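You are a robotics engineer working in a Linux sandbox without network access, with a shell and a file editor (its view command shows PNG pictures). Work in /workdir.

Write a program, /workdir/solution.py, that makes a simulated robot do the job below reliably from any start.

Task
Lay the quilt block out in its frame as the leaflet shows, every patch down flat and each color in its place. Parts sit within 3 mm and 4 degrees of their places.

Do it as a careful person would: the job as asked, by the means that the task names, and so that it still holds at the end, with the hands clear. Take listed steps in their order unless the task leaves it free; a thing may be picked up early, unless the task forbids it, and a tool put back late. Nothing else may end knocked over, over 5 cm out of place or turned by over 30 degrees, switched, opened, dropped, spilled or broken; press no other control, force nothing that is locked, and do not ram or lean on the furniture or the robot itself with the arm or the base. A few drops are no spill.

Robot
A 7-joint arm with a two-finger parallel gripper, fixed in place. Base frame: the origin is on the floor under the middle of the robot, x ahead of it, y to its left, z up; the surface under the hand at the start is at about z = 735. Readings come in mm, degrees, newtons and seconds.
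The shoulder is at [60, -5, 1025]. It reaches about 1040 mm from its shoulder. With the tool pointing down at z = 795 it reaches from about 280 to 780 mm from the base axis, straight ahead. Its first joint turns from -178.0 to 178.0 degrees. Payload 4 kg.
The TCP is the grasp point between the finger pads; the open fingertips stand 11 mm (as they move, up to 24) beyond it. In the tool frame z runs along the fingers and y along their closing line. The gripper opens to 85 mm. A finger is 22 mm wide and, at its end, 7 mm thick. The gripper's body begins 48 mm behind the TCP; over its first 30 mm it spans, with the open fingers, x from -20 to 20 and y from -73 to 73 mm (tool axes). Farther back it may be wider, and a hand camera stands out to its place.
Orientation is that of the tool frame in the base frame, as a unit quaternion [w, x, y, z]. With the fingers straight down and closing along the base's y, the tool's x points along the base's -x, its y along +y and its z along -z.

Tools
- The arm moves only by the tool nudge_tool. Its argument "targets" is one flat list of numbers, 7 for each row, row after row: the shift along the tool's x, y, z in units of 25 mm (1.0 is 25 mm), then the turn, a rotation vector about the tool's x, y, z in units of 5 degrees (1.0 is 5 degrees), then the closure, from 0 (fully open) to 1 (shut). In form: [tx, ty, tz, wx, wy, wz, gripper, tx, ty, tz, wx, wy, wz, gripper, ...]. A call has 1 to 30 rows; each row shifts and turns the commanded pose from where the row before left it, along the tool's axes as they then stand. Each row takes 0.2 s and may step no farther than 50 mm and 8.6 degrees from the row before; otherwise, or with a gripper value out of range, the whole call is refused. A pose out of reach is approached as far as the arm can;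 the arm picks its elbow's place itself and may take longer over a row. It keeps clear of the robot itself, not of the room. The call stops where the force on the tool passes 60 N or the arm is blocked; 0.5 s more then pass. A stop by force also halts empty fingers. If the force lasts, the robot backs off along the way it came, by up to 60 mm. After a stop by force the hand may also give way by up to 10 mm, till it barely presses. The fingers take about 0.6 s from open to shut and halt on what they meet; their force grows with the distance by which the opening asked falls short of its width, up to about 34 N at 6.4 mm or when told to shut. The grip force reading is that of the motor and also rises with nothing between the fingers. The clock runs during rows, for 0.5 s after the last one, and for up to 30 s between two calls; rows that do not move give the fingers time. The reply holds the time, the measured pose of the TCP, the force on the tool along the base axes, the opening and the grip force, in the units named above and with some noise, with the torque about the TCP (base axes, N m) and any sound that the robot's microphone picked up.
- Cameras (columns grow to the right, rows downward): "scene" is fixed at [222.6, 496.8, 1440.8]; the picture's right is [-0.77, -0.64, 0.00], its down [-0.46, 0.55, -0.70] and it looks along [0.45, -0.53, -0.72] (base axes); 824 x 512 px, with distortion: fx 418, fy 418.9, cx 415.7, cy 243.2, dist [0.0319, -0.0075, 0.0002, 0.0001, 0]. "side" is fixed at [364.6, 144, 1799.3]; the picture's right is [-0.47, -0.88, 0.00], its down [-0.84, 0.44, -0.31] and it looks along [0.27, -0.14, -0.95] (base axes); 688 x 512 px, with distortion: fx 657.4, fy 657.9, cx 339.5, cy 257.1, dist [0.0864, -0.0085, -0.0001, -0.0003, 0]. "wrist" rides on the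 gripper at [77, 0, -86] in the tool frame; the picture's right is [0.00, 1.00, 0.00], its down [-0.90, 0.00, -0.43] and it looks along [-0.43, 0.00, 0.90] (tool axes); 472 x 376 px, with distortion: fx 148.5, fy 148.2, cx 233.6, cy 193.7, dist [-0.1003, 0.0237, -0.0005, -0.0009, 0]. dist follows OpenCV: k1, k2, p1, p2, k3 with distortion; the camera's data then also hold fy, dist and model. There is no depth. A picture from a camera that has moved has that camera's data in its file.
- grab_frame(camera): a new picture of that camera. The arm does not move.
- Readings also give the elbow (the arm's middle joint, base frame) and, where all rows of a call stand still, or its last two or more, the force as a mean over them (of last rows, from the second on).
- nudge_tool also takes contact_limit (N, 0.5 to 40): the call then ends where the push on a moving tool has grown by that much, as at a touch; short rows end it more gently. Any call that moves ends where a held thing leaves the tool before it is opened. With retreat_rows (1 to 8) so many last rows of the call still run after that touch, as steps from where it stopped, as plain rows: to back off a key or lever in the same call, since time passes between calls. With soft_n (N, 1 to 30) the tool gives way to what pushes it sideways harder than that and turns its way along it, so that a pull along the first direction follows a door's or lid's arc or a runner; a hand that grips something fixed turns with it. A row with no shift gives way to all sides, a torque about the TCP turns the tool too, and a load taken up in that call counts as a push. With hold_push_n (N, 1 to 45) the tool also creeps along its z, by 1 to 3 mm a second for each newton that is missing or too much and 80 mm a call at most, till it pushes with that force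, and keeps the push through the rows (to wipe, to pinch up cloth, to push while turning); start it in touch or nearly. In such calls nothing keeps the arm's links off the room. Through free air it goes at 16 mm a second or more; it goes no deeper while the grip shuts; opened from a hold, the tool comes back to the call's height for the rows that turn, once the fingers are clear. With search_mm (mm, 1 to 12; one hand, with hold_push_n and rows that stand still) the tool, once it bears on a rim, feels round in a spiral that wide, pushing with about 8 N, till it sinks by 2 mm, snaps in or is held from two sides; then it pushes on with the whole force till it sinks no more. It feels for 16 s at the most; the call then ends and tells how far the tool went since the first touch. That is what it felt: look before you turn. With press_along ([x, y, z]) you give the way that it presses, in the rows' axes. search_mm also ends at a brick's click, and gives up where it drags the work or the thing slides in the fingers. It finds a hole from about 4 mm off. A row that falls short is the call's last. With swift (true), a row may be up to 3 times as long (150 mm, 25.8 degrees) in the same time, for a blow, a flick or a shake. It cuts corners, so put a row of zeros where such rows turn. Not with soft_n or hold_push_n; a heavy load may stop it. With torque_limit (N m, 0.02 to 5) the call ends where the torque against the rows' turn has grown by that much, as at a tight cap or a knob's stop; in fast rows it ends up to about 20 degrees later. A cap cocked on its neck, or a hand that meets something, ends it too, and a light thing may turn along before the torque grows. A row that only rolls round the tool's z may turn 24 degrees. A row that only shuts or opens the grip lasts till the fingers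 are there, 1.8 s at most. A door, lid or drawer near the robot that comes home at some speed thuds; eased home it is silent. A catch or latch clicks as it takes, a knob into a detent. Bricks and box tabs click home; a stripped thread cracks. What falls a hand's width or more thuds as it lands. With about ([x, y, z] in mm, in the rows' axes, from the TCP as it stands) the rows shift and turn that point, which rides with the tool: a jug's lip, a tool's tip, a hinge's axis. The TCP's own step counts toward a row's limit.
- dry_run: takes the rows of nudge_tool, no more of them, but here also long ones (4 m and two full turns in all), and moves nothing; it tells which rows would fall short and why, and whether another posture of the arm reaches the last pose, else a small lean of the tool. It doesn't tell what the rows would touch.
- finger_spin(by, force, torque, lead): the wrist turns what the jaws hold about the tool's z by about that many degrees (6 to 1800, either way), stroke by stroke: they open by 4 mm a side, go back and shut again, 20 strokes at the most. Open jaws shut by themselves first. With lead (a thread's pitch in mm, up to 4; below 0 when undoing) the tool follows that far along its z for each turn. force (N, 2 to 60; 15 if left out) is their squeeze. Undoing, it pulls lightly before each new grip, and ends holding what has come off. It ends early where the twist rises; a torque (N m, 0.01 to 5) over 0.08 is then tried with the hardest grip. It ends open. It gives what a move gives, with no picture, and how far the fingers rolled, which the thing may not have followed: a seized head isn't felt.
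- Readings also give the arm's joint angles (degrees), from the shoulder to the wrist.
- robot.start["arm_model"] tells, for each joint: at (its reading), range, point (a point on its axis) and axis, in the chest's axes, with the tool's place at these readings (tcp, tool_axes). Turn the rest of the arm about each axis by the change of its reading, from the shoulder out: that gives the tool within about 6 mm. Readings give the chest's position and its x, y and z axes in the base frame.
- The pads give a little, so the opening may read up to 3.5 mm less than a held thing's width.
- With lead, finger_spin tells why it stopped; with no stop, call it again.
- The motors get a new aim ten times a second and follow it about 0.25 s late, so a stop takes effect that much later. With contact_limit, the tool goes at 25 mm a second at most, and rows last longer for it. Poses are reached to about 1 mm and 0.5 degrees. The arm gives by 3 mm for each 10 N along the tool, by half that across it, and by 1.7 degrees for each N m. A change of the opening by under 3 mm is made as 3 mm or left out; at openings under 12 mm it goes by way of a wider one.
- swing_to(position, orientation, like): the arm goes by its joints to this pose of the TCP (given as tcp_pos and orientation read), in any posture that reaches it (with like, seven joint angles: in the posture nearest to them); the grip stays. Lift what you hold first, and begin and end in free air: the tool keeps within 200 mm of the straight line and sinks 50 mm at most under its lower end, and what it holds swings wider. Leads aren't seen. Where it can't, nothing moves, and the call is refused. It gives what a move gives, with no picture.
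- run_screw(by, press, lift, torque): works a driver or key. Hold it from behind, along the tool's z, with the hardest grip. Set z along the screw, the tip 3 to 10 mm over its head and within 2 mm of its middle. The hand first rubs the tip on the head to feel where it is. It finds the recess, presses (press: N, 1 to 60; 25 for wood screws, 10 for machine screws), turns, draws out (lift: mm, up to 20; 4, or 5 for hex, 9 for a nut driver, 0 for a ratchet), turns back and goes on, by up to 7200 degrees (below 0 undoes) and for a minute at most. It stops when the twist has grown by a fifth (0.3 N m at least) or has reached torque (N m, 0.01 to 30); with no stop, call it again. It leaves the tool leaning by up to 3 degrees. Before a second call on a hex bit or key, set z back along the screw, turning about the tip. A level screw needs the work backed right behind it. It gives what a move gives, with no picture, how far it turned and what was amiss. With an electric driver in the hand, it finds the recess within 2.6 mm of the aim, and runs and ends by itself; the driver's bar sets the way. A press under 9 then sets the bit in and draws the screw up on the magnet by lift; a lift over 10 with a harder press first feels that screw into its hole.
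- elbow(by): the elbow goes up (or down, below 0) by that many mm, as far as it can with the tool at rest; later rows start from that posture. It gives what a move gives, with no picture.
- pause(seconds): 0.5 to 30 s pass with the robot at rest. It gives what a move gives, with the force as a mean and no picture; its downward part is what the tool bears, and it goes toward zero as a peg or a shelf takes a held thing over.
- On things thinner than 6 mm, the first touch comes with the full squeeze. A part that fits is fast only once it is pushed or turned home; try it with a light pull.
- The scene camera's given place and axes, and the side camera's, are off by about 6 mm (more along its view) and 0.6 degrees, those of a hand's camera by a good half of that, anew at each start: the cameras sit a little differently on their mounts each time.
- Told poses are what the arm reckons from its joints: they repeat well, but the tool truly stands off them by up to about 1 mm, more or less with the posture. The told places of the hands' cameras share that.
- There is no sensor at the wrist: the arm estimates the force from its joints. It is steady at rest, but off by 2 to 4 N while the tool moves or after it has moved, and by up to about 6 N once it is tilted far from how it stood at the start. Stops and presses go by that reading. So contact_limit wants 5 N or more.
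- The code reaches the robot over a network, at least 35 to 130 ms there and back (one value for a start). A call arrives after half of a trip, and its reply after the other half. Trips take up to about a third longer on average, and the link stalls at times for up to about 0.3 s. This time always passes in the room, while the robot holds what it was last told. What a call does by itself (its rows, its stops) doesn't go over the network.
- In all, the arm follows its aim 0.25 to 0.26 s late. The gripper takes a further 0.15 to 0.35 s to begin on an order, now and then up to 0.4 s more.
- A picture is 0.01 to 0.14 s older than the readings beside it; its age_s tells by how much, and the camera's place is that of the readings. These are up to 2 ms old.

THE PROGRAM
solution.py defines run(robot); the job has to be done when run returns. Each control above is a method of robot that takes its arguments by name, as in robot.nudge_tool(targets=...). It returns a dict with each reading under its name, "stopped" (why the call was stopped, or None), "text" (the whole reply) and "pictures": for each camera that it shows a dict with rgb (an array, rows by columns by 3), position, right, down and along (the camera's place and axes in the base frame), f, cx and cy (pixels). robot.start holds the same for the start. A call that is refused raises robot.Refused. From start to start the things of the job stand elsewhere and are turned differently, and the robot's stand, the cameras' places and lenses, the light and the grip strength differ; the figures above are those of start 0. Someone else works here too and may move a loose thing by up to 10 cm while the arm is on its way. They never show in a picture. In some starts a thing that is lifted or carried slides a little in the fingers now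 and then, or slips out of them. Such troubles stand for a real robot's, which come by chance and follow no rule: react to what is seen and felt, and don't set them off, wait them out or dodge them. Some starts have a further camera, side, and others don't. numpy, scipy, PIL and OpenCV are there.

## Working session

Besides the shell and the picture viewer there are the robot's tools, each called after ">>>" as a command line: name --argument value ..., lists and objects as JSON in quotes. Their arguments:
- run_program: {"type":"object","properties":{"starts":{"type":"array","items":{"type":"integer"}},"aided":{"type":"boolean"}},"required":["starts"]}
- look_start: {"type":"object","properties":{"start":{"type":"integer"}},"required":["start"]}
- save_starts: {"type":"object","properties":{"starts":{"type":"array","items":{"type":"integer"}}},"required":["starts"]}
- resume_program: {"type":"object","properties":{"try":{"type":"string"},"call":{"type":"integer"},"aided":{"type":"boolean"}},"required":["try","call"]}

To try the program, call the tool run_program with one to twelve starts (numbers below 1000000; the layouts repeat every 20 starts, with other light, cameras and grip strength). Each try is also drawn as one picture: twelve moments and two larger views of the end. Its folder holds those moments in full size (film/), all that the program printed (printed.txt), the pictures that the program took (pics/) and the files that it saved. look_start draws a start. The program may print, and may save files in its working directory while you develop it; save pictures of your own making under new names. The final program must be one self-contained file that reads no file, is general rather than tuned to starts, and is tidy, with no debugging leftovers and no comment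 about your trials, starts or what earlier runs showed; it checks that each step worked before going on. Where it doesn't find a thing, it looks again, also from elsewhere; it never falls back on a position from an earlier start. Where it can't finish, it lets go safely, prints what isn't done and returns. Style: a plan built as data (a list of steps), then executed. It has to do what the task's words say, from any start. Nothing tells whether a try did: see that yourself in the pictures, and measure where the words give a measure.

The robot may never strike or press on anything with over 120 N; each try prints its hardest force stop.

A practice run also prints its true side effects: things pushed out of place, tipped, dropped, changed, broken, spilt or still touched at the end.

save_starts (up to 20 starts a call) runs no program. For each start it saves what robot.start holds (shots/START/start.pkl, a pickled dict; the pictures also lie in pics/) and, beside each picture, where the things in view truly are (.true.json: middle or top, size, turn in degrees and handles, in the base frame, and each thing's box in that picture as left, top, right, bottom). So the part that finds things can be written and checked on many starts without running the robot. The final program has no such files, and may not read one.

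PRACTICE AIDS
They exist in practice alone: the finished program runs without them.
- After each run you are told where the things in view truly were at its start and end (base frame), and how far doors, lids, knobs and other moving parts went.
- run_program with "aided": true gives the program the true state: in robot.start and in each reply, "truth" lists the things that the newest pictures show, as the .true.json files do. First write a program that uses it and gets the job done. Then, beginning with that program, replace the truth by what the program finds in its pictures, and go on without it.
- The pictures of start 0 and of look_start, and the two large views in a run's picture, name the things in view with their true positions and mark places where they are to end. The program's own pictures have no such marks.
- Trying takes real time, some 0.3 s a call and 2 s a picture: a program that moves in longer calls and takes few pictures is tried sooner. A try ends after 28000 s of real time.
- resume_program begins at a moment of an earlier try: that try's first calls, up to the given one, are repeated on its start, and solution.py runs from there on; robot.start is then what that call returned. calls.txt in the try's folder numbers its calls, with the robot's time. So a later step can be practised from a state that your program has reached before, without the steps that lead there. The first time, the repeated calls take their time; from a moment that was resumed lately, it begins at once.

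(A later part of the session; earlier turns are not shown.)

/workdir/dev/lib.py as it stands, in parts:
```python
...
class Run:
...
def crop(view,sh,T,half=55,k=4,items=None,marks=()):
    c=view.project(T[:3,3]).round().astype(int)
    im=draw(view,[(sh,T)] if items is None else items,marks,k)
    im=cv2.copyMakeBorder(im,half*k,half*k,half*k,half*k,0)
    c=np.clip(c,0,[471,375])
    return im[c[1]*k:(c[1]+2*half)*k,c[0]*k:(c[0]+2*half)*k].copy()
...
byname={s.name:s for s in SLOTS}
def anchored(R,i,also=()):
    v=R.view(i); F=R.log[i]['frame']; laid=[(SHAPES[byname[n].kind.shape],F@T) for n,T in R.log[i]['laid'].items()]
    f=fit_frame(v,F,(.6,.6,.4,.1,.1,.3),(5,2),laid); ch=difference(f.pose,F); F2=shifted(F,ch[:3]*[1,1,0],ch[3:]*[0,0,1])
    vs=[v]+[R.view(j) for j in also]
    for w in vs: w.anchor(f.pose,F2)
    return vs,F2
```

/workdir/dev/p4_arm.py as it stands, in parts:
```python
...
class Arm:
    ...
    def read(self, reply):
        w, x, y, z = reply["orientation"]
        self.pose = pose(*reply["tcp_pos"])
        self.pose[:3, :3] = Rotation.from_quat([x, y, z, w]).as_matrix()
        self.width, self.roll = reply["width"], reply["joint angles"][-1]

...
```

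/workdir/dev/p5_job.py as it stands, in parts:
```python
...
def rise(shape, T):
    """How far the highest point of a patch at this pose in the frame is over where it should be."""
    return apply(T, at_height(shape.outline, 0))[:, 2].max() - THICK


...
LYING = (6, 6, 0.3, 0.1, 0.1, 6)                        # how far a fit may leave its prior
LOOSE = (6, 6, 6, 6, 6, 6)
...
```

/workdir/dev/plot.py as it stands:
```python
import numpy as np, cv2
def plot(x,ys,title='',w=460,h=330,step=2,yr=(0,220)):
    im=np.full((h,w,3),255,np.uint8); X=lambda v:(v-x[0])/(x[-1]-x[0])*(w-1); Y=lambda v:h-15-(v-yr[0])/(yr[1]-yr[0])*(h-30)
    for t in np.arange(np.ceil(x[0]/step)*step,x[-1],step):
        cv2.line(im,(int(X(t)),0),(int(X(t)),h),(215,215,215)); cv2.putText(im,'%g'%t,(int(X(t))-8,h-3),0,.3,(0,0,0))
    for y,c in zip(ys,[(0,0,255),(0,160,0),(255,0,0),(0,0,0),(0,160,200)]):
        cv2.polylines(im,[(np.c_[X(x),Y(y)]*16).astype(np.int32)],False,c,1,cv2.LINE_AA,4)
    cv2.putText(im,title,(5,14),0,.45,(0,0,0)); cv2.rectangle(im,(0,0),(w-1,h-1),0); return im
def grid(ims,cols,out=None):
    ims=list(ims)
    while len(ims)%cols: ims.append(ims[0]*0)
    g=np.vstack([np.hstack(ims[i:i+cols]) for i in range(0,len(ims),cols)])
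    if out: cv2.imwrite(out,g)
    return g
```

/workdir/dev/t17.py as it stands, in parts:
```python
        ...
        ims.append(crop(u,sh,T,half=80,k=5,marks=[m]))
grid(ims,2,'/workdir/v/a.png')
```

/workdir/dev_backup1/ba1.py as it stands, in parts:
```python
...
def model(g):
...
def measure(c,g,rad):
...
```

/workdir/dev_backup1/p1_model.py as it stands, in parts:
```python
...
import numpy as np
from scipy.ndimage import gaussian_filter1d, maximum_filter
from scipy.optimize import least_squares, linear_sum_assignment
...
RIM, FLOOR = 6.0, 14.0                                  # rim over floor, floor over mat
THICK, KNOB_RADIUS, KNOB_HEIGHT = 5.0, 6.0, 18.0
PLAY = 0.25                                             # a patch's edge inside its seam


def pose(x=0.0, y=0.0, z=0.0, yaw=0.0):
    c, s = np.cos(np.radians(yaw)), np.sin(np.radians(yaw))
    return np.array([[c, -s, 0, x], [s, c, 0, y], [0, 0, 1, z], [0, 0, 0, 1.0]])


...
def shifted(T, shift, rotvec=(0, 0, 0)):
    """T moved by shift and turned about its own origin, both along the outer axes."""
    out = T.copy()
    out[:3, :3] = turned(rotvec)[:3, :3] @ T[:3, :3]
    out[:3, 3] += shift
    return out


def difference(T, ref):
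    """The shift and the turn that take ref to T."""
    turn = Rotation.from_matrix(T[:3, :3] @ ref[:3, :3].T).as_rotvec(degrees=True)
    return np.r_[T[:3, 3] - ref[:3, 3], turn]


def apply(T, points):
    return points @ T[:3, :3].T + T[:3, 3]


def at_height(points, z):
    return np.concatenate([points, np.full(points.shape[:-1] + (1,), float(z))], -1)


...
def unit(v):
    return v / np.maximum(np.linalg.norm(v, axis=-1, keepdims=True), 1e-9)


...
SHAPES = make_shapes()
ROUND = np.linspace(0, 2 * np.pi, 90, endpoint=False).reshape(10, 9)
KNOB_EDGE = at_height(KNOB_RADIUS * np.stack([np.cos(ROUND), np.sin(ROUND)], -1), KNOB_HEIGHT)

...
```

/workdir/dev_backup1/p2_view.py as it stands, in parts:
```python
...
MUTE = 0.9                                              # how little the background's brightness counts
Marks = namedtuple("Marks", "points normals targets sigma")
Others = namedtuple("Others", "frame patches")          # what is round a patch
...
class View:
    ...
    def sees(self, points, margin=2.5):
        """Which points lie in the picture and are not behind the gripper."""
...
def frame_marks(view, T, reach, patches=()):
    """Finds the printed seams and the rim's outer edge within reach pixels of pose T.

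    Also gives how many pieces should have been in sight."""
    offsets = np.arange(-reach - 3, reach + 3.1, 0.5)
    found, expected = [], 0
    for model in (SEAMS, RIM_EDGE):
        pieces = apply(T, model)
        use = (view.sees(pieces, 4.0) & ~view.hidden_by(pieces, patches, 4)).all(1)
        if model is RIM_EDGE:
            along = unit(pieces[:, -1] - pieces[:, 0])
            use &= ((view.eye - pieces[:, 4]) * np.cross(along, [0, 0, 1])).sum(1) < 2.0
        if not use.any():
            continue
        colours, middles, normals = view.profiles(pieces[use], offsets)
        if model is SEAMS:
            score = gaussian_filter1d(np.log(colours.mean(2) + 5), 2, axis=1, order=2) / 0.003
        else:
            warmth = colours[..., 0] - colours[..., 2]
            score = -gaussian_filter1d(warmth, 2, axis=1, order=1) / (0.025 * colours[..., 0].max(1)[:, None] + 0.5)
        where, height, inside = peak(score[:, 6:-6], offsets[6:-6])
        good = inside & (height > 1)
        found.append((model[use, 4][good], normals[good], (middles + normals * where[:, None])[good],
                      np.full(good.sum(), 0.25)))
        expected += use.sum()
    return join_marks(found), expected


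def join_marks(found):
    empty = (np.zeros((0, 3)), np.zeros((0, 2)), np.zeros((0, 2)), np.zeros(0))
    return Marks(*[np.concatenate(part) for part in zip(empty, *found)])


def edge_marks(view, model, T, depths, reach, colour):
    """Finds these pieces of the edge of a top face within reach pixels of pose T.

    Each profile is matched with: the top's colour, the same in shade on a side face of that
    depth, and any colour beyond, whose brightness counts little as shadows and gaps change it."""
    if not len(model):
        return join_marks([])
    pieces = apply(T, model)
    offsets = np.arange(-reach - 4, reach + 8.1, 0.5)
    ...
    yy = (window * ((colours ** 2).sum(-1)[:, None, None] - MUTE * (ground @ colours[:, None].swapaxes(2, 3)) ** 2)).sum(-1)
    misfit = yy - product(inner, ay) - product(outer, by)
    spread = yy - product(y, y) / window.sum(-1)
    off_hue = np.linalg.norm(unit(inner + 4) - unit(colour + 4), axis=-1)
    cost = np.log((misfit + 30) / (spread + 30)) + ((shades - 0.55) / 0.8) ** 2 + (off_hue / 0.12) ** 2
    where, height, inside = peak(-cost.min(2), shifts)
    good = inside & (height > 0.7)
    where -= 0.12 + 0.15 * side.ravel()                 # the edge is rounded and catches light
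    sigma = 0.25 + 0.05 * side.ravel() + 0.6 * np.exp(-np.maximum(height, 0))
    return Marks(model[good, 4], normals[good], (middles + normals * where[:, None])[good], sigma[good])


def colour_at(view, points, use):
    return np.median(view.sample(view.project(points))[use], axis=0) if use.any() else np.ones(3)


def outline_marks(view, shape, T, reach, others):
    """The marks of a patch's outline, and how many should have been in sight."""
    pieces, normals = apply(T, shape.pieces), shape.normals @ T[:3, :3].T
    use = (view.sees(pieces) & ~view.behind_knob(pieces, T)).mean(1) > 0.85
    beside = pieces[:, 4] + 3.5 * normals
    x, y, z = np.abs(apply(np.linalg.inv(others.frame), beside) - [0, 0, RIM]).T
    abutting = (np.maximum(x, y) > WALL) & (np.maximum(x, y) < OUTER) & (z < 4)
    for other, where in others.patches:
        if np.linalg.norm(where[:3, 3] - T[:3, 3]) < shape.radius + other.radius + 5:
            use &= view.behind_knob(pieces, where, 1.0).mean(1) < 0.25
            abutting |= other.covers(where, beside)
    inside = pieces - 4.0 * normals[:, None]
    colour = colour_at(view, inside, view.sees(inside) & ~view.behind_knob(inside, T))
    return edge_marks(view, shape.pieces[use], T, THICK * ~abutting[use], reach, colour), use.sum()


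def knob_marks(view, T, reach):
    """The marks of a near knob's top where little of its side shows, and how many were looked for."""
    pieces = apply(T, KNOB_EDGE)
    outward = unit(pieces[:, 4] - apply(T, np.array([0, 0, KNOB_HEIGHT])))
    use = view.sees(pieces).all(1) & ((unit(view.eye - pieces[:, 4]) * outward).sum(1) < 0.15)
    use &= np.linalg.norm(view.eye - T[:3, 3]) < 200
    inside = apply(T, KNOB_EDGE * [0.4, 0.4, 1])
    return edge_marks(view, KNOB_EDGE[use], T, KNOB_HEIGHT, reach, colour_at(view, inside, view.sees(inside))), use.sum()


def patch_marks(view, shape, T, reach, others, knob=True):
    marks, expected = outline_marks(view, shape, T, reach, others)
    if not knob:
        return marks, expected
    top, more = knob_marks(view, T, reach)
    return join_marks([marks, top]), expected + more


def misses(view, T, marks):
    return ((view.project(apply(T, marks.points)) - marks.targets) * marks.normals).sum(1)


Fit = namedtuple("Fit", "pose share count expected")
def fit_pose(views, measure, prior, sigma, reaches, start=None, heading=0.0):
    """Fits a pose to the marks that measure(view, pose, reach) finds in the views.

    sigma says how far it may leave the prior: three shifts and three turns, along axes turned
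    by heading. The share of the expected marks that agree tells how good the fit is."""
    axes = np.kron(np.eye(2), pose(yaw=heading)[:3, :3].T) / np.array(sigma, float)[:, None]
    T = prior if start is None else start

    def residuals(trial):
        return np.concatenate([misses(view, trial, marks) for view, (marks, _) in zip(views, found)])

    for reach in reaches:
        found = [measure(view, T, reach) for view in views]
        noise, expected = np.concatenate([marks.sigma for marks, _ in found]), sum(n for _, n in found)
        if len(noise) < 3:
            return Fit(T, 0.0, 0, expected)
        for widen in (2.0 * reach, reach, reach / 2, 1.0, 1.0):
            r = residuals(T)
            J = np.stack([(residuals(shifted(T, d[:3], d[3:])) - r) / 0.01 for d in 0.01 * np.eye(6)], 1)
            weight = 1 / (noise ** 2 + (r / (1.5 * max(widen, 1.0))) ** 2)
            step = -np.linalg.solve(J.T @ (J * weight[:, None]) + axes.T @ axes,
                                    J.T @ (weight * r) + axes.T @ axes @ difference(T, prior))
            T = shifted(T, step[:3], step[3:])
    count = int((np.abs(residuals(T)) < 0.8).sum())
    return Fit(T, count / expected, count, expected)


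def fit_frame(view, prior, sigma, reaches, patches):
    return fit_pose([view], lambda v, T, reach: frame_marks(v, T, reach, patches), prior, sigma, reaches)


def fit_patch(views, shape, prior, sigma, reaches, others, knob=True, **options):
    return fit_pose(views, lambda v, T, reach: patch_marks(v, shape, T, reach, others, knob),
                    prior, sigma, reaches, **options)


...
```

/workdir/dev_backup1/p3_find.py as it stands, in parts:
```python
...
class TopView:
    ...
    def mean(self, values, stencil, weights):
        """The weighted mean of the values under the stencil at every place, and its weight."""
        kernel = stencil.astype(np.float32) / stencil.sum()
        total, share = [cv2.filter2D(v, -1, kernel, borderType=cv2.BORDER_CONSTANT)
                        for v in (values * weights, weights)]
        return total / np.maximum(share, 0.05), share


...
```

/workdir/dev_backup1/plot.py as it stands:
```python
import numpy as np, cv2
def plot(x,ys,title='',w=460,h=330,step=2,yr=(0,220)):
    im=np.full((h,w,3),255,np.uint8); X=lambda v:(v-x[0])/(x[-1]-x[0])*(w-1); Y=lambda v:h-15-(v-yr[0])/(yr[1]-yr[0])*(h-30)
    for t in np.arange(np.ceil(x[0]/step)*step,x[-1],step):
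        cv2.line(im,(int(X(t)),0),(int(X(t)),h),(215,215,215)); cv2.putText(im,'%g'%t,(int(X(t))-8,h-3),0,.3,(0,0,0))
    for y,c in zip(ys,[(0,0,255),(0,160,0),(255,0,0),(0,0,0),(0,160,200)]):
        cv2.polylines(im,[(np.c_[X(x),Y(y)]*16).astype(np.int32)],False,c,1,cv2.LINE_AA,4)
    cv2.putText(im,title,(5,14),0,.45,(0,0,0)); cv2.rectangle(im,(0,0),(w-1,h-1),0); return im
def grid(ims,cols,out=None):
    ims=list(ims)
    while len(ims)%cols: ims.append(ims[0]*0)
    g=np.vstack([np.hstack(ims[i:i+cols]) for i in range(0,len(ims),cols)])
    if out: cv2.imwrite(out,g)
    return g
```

```bash
cd /workdir/dev; python3 - <<'E'
s=open('p1_model.py').read()
s=s.replace('''KNOB_EDGE = at_height(KNOB_RADIUS * np.stack([np.cos(ROUND), np.sin(ROUND)], -1), KNOB_HEIGHT)''','''KNOB_EDGE = at_height(KNOB_RADIUS * np.stack([np.cos(ROUND), np.sin(ROUND)], -1), KNOB_SHOULDER)''')
s=s.replace('''THICK, KNOB_RADIUS, KNOB_HEIGHT = 5.0, 6.0, 18.0
''','''THICK, KNOB_RADIUS, KNOB_HEIGHT = 5.0, 6.0, 18.0
KNOB_SHOULDER = 16.2                                    # where its rounded top shows an edge
''')
open('p1_model.py','w').write(s)
s=open('p2_view.py').read()
s=s.replace('''Marks = namedtuple("Marks", "points normals targets sigma")''','''SWELL = 0.5                                             # gaps and shadows make a patch look larger, pixels
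Marks = namedtuple("Marks", "points normals targets sigma swells")''')
s=s.replace('''                      np.full(good.sum(), 0.25)))''','''                      np.full(good.sum(), 0.25), np.zeros(good.sum())))''')
s=s.replace('''np.zeros((0, 2)), np.zeros((0, 2)), np.zeros(0))''','''np.zeros((0, 2)), np.zeros((0, 2)), np.zeros(0), np.zeros(0))''')
s=s.replace('''def edge_marks(view, model, T, depths, reach, colour):''','''def edge_marks(view, model, T, depths, reach, colour, doubt, swell):''')
s=s.replace('''    sigma = 0.25 + 0.05 * side.ravel() + 0.6 * np.exp(-np.maximum(height, 0))
    return Marks(model[good, 4], normals[good], (middles + normals * where[:, None])[good], sigma[good])''','''    sigma = 0.25 + 0.05 * side.ravel() + 0.6 * np.exp(-np.maximum(height, 0)) + doubt
    return Marks(model[good, 4], normals[good], (middles + normals * where[:, None])[good], sigma[good],
                 np.full(good.sum(), swell))''')
s=s.replace('''    return edge_marks(view, shape.pieces[use], T, THICK * ~abutting[use], reach, colour), use.sum()''','''    return edge_marks(view, shape.pieces[use], T, THICK * ~abutting[use], reach, colour,
                      0.3 * abutting[use], SWELL), use.sum()''')
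a=s.index('def knob_marks'); b=s.index('def patch_marks')
s=s[:a]+'''def knob_marks(view, T, reach):
    """The marks of a near knob's top where its side does not show, and how many were looked for."""
    pieces = apply(T, KNOB_EDGE)
    outward = unit(pieces[:, 4] - apply(T, np.array([0, 0, KNOB_SHOULDER])))
    use = view.sees(pieces).all(1) & ((unit(view.eye - pieces[:, 4]) * outward).sum(1) < 0.03)
    use &= np.linalg.norm(view.eye - T[:3, 3]) < 200
    inside = apply(T, KNOB_EDGE * [0.4, 0.4, 1])
    colour = colour_at(view, inside, view.sees(inside))
    return edge_marks(view, KNOB_EDGE[use], T, np.zeros(use.sum()), reach, colour, 0.0, 0.0), use.sum()


'''+s[b:]
a=s.index('    axes = np.kron(np.eye(2)'); b=s.index('def fit_frame')
s=s[:a]+'''    axes = block_diag(np.kron(np.eye(2), pose(yaw=heading)[:3, :3].T) / np.array(sigma, float)[:, None],
                      np.eye(len(views)))
    T, swell = prior if start is None else start, np.zeros(len(views))

    def residuals(trial):
        return np.concatenate([misses(view, trial, marks) + s * marks.swells
                               for view, s, (marks, _) in zip(views, swell, found)])

    for reach in reaches:
        found = [measure(view, T, reach) for view in views]
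        noise, expected = np.concatenate([marks.sigma for marks, _ in found]), sum(n for _, n in found)
        if len(noise) < 3:
            return Fit(T, 0.0, 0, expected)
        for widen in (2.0 * reach, reach, reach / 2, 1.0, 1.0):
            r = residuals(T)
            J = np.stack([(residuals(shifted(T, d[:3], d[3:])) - r) / 0.01 for d in 0.01 * np.eye(6)], 1)
            J = np.c_[J, block_diag(*[marks.swells[:, None] for marks, _ in found])]
            weight = 1 / (noise ** 2 + (r / (1.5 * max(widen, 1.0))) ** 2)
            step = -np.linalg.solve(J.T @ (J * weight[:, None]) + axes.T @ axes,
                                    J.T @ (weight * r) + axes.T @ axes @ np.r_[difference(T, prior), swell])
            T, swell = shifted(T, step[:3], step[3:6]), np.clip(swell + step[6:], -2, 2)
    count = int((np.abs(residuals(T)) < 0.55 + noise).sum())
    return Fit(T, count / expected, count, expected)


'''+s[b:]
open('p2_view.py','w').write(s)
s=open('p1_model.py').read()
s=s.replace("from scipy.ndimage","from scipy.linalg import block_diag\nfrom scipy.ndimage")
open('p1_model.py','w').write(s)
E
cat > t19.py <<'E'
from lib import *
import lib
def checks(names):
    out=[]
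    for name in names:
        R=Run(name)
        for i,e in enumerate(R.log[:94] if name=='005' else R.log):
            if e['who'][:2]==['look_down','check']:
                n=list(e['laid'])[-1]; sl=byname[n]; sh=SHAPES[sl.kind.shape]
                (v,w),F=anchored(R,i,[i-1]); O=Others(F,[(SHAPES[byname[m].kind.shape],F@T) for m,T in e['laid'].items() if m!=n])
                out.append((name,i,n,sl,sh,v,w,F,O,e['laid'][n]))
    return out
if __name__=='__main__':
  rows=[]
  for name,i,n,sl,sh,v,w,F,O,T in checks(sys.argv[1:] or ('005','006_start1','006_start2')):
    fit=fit_patch([v],sh,F@T,LYING,(5,3,2),O); free=fit_patch([v,w],sh,fit.pose,LOOSE,(4,2),O)
    both=fit_patch([v,w],sh,fit.pose,LYING,(3,2),O)
    d=difference(free.pose,F@T); r=rise(sh,np.linalg.inv(F)@free.pose)
    print(name[-6:],i,'%-30s'%n,'%.2f'%fit.share,difference(fit.pose,F@T)[[0,1,5]],'both %.2f'%both.share,difference(both.pose,F@T)[[0,1,5]],'free',d[2:5],round(free.share,2),'rise %.1f'%r)
    rows.append([fit.share,*difference(fit.pose,F@T)[[0,1,5]],*difference(both.pose,F@T)[[0,1,5]],*d[2:5],r])
  rows=np.array(rows); print(rows.mean(0)); print(rows.std(0)); print(rows.min(0)); print(rows.max(0))
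E
python3 t19.py
```

```text
005 14 far left teal corner square    1.00 [-0.23 -0.11 -0.43] both 1.00 [-0.15 -0.1  -0.31] free [ 0.04  0.42 -0.05] 1.0 rise 0.2
005 20 near left pink corner square   1.00 [0.33 0.12 0.24] both 1.00 [0.3  0.21 0.29] free [-0.06 -0.12  0.19] 1.0 rise 0.1
005 26 near right teal corner square  1.00 [0.87 0.37 0.12] both 1.00 [0.96 0.47 0.19] free [ 0.81 -0.18  1.03] 1.0 rise 1.3
005 31 near right teal corner square  1.00 [0.77 0.84 0.18] both 1.00 [0.82 0.91 0.38] free [ 0.51 -0.39 -0.06] 1.0 rise 0.7
005 37 far right pink corner square   1.00 [-1.33  1.16 -0.48] both 0.97 [-1.25  1.3  -0.22] free [-0.9  -0.01  0.27] 1.0 rise -0.8
005 47 far navy arch                  0.92 [-0.32 -0.15  0.13] both 0.89 [-0.27  0.1   0.11] free [0.45 0.87 0.22] 0.89 rise 1.4
005 53 left navy arch                 0.89 [-0.42 -0.2   0.47] both 0.90 [-0.41 -0.09  0.4 ] free [-0.42  0.34 -0.42] 0.92 rise 0.0
005 59 near navy arch                 0.95 [-0.17 -0.52 -0.16] both 0.92 [-0.19 -0.34 -0.04] free [ 0.89  1.01 -0.25] 0.94 rise 2.0
005 65 right navy arch                0.92 [-0.28  0.96 -0.01] both 0.93 [-0.09  1.03  0.01] free [1.48 0.47 0.87] 0.93 rise 2.6
005 73 far cream curve                0.94 [-0.7   0.14  0.49] both 0.96 [-0.77  0.46  0.5 ] free [ 0.65  0.07 -2.75] 1.0 rise 1.2
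005 79 left cream curve               0.87 [ 0.05 -0.37 -0.25] both 0.94 [ 0.26 -0.36 -0.22] free [-0.27  3.14  0.25] 1.0 rise 0.4
005 85 near cream curve               0.74 [-0.41  0.08  0.22] both 0.87 [-0.55  0.51  0.07] free [ 0.51 -5.58  0.25] 0.84 rise 6.0
005 91 right cream curve              0.81 [-0.22  0.81  2.29] both 0.82 [ 0.04  0.78 -0.04] free [-0.04 -0.06  0.11] 0.86 rise 0.1
start1 14 far left teal corner square    1.00 [-0.19 -0.25 -0.66] both 1.00 [-0.19 -0.3  -0.72] free [-0.19 -0.06  0.27] 1.0 rise -0.1
start1 25 near left pink corner square   1.00 [0.13 0.16 0.03] both 0.94 [ 0.1   0.14 -0.03] free [ 0.21 -0.93 -0.53] 0.94 rise 0.8
start1 31 near right teal corner square  1.00 [-0.3  -0.18  0.02] both 1.00 [-0.33 -0.09  0.26] free [ 0.05  0.21 -0.12] 1.0 rise 0.2
start1 37 far right pink corner square   1.00 [-0.15 -0.09 -0.03] both 1.00 [-0.2  -0.1   0.19] free [0.1  0.52 0.22] 1.0 rise 0.4
start1 44 far navy arch                  0.95 [-0.26  0.07 -0.12] both 0.95 [-0.2   0.24 -0.1 ] free [-0.02  0.81  0.23] 0.97 rise 0.9
start1 50 left navy arch                 0.95 [-0.26  0.89  0.37] both 0.97 [-0.2   0.92  0.28] free [-0.11  0.33  0.09] 0.95 rise 0.0
start1 56 near navy arch                 0.92 [-0.15  0.16 -0.21] both 0.92 [-0.18  0.19 -0.13] free [ 1.31  0.38 -0.2 ] 0.94 rise 1.8
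start1 70 near navy arch                 0.95 [ 0.07 -0.    0.13] both 0.95 [0.06 0.04 0.1 ] free [ 0.78 -0.08 -0.11] 0.95 rise 0.9
start1 88 near navy arch                 0.95 [-1.13 -0.53  0.21] both 0.97 [-1.16 -0.44  0.32] free [ 1.36  0.37 -0.58] 0.97 rise 2.0
start2 14 far left teal corner square    1.00 [-0.34  0.43 -0.19] both 1.00 [-0.26  0.33 -0.08] free [-1.33 -0.06  0.16] 1.0 rise -1.3
start2 20 near left pink corner square   1.00 [ 0.68 -0.31 -0.11] both 0.97 [ 0.8  -0.46 -0.18] free [-0.96 -0.69 -0.71] 1.0 rise -0.4
start2 26 near right teal corner square  1.00 [-0.18 -0.4  -0.3 ] both 1.00 [-0.17 -0.52 -0.13] free [-1.63 -0.22  0.29] 1.0 rise -1.4
start2 32 far right pink corner square   1.00 [-0.33  0.52  0.41] both 0.91 [-0.39  0.44  0.71] free [-0.14 -0.43  0.58] 0.91 rise 0.2
start2 39 far navy arch                  0.95 [-0.48  0.04  0.13] both 0.95 [-0.43 -0.1  -0.07] free [-0.22  0.13 -0.01] 0.95 rise -0.1
start2 57 left navy arch                 0.95 [ 0.1  -0.51 -0.14] both 0.97 [ 0.12 -0.49 -0.22] free [0.79 0.42 0.04] 0.97 rise 0.9
start2 62 left navy arch                 0.95 [ 0.13 -0.37  0.22] both 0.95 [ 0.26 -0.37  0.18] free [ 0.73 -0.15 -0.57] 0.95 rise 1.4
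start2 68 near navy arch                 0.92 [ 0.17  0.11 -0.42] both 0.86 [ 0.18  0.05 -0.58] free [ 0.52 -0.21 -0.31] 0.88 rise 0.9
start2 74 right navy arch                0.97 [0.02 0.52 0.07] both 0.97 [0.13 0.38 0.19] free [-1.29 -1.02 -0.6 ] 1.0 rise -0.5
start2 81 far cream curve                0.90 [ 0.49 -0.    0.06] both 0.94 [ 0.52 -0.16  0.05] free [-0.    0.12 -2.78] 0.98 rise 0.6
start2 87 left cream curve               1.00 [-0.07 -0.19 -0.15] both 0.96 [-0.02 -0.37 -0.18] free [ 1.51  2.65 -0.35] 0.96 rise 2.1
start2 93 near cream curve               0.74 [ 0.06  0.04 -1.11] both 0.88 [-0.46 -0.57 -0.09] free [ 1.08  3.08 -0.64] 0.8 rise 4.3
start2 99 right cream curve              0.77 [-0.55  1.05  1.94] both 0.80 [-0.43 -0.11  0.08] free [-1.74 -4.09 -0.06] 0.92 rise -0.9
start2 106 far left pink triangle         0.85 [-0.02 -0.87 -0.46] both 0.86 [ 0.03 -0.94 -0.23] free [-1.97  2.25 -1.49] 1.0 rise -0.7
start2 111 far left pink triangle         0.85 [-0.57  0.81 -0.63] both 0.91 [-0.51  0.7  -0.47] free [-0.77 -0.94 -2.96] 1.0 rise 0.8
start2 117 near left teal triangle        1.00 [-0.33  0.74 -0.27] both 1.00 [-0.32  0.61 -0.27] free [ 1.28  0.26 -0.27] 1.0 rise 1.5
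start2 123 near right pink triangle       1.00 [ 0.11 -0.69 -0.57] both 0.93 [ 0.15 -0.81 -0.41] free [-0.92 -1.46  0.37] 0.95 rise -0.3
start2 129 far right teal triangle        1.00 [ 0.46 -0.19 -0.2 ] both 1.00 [ 0.54 -0.23 -0.32] free [ 1.05 -0.17 -1.42] 1.0 rise 1.6
start2 136 middle yellow large square     0.97 [ 0.11  0.16 -0.09] both 0.93 [ 0.21 -0.02 -0.13] free [-1.32  0.04 -0.94] 0.92 rise -0.4
[ 0.94 -0.12  0.1   0.02 -0.09  0.07 -0.02  0.04  0.03 -0.31  0.74]
[0.07 0.43 0.5  0.58 0.45 0.51 0.29 0.92 1.47 0.87 1.38]
[ 0.74 -1.33 -0.87 -1.11 -1.25 -0.94 -0.72 -1.97 -5.58 -2.96 -1.44]
[1.   0.87 1.16 2.29 0.96 1.3  0.71 1.51 3.14 1.03 5.96]
```

```bash
cd /workdir/dev; cat > t20.py <<'E'
from t19 import *
ims=[]
for name,i,n,sl,sh,v,w,F,O,T in checks(('005','006_start2')):
    if (name,i) in (('005',85),('006_start2',99),('006_start2',106)):
        both=fit_patch([v,w],sh,F@T,LYING,(3,2),O)
        for u in (v,w):
            m,k=patch_marks(u,sh,both.pose,2,O); ims.append(crop(u,sh,both.pose,half=70,k=5,marks=[m]))
grid([ims[k] for k in (0,2,4,1,3,5)],3,'/workdir/v/a.png')
E
python3 t20.py
```

```text
(no output)
```

View /workdir/v/a.png

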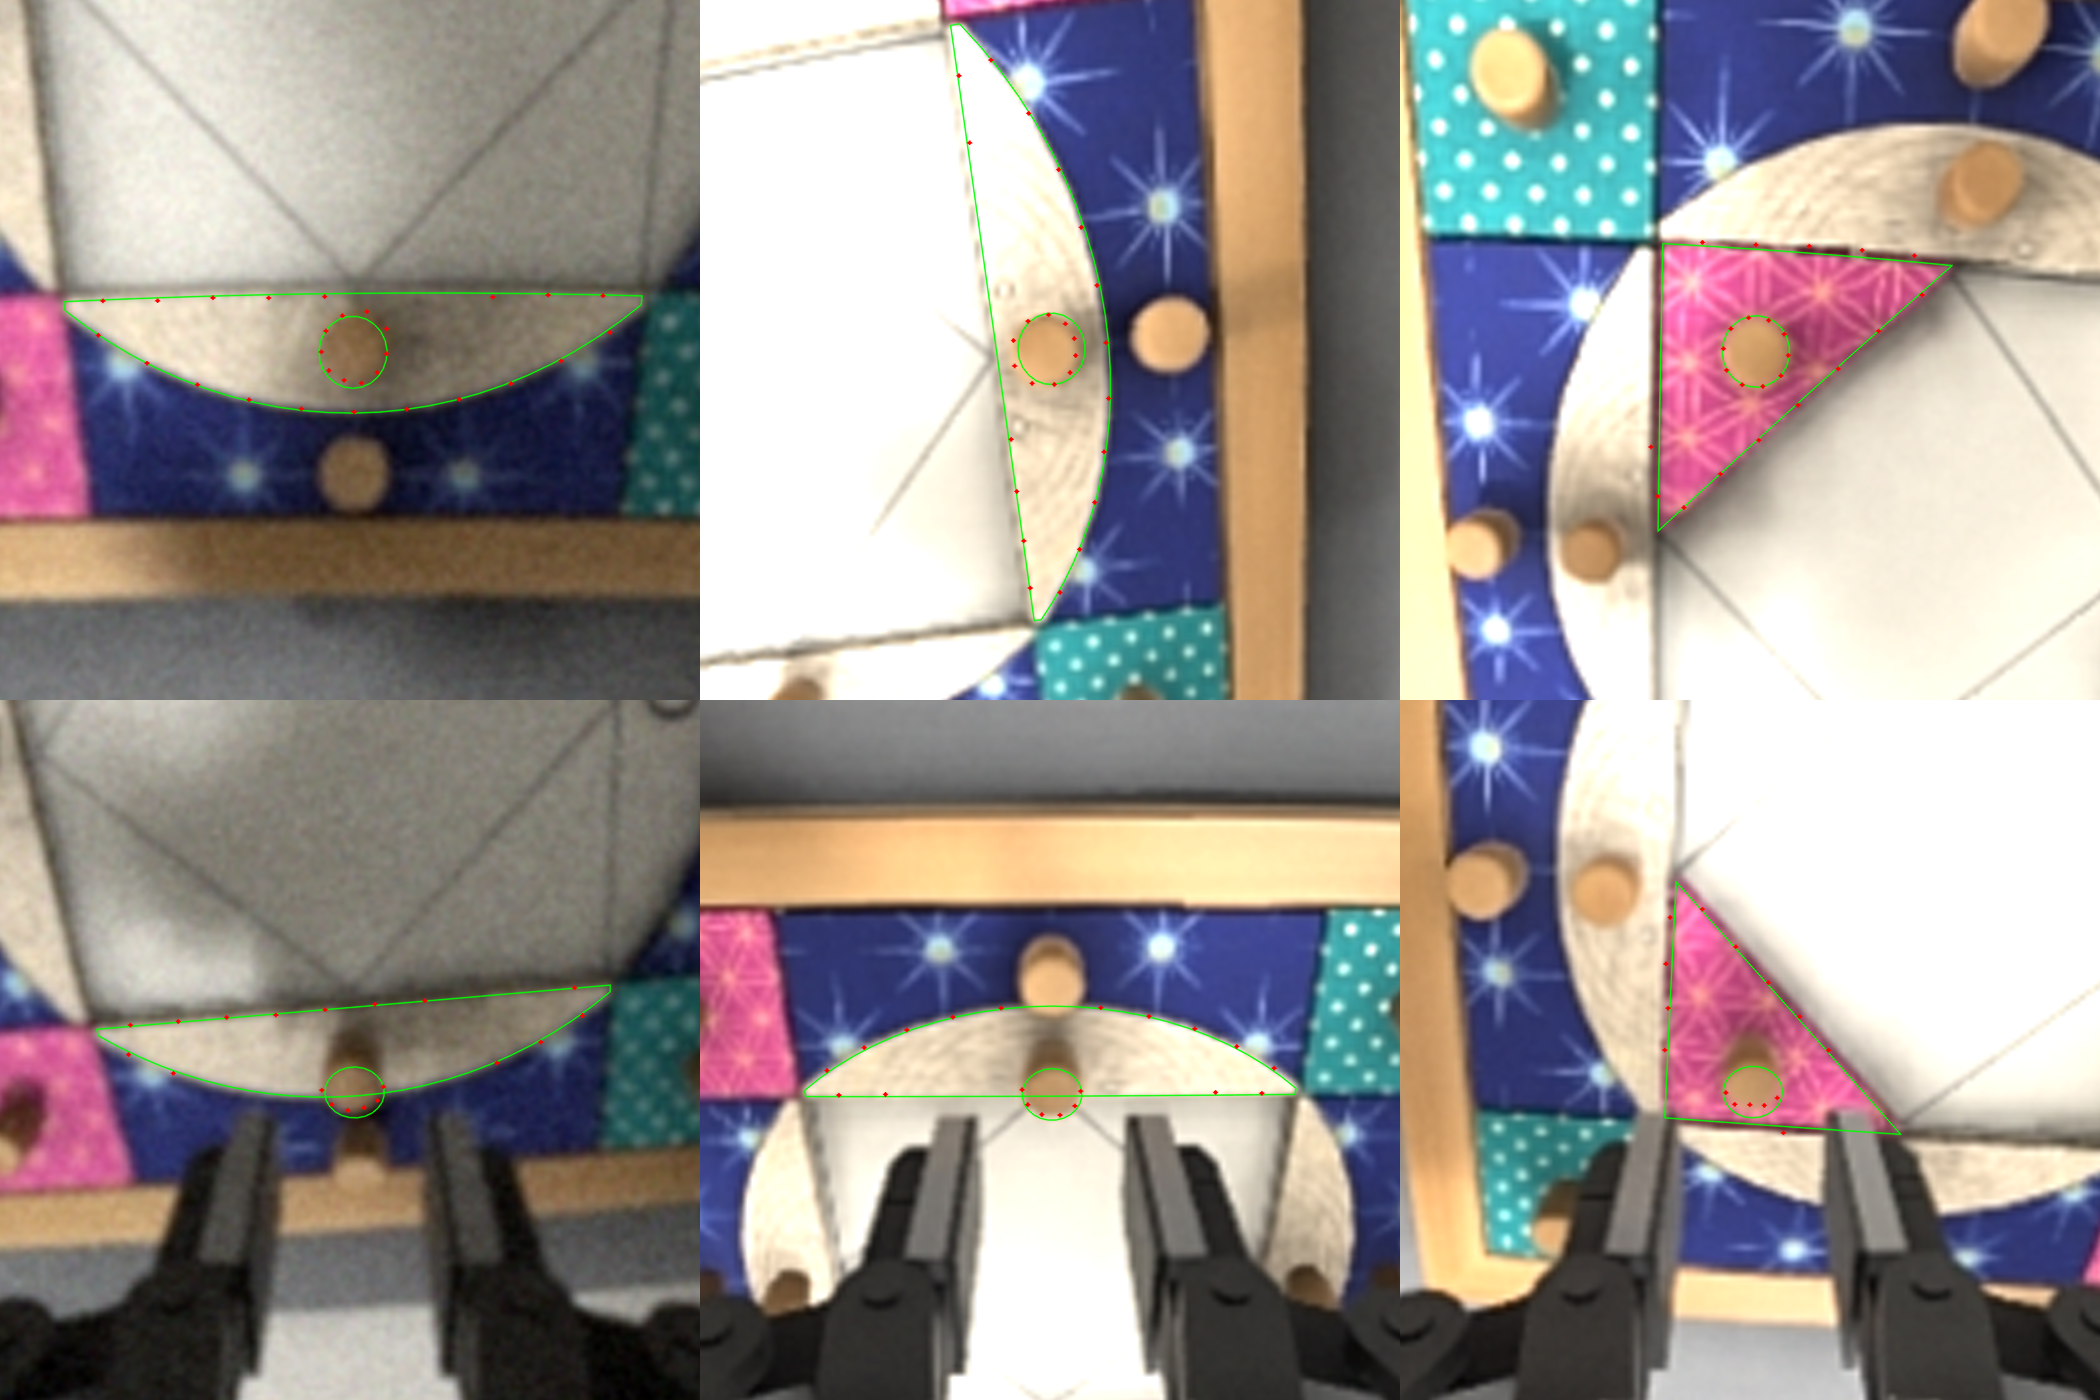

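```bash
cd /workdir/dev; cat > t21.py <<'E'
from lib import *
rows=[]
for name in ('005','006_start1','006_start2'):
    R=Run(name)
    for f in R.fits:
        if f['who']=='examine' and len(f['ids'])==2 and f['sigma']==LYING and f['fit'][0][2,3]<755:
            v=R.view(f['ids'][0]); sh=SHAPES[f['shape']]
            O=Others(R.log[f['ids'][0]]['frame'],[(SHAPES[n],T) for n,T in f['others']])
            T=fit_patch([v],sh,f['prior'],LYING,(3,2),O,False).pose
            k=fit_pose([v],knob_marks,T,(3,3,.01,.01,.01,.01),(3,2))
            m,n=outline_marks(v,sh,T,2,O)
            rows.append((sh.name,(np.linalg.inv(T)@k.pose)[:2,3],k.count,name,misses(v,T,m).mean()))
for s in SHAPES:
    x=np.array([r[1] for r in rows if r[0]==s]); print(s,x.mean(0),x.std(0),x.T)
E
python3 t21.py
```

```text
corner square [0.12 0.08] [0.09 0.09] [[ 0.18  0.3   0.2   0.05  0.12  0.16  0.02  0.14  0.15 -0.01  0.16 -0.03]
 [-0.14  0.05  0.02  0.19  0.06  0.14  0.13  0.1   0.    0.06  0.13  0.2 ]]
arch [0.16 0.11] [0.1  0.13] [[ 0.27  0.33 -0.03 -0.03  0.07  0.12  0.21  0.2   0.24  0.24  0.1   0.21  0.15  0.16  0.18  0.1 ]
 [ 0.26  0.16  0.24  0.39 -0.05  0.12  0.1   0.08 -0.14 -0.13  0.11  0.15  0.1   0.19  0.02  0.19]]
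curve [-0.37  0.14] [0.05 0.12] [[-0.4  -0.29 -0.35 -0.33 -0.42 -0.4  -0.35 -0.43]
 [ 0.18  0.17  0.3   0.29 -0.09  0.11  0.09  0.03]]
triangle [-0.07  0.13] [0.17 0.23] [[ 0.12 -0.05  0.   -0.34]
 [ 0.    0.32 -0.19  0.38]]
large square [-0.07  0.41] [0. 0.] [[-0.07]
 [ 0.41]]
```

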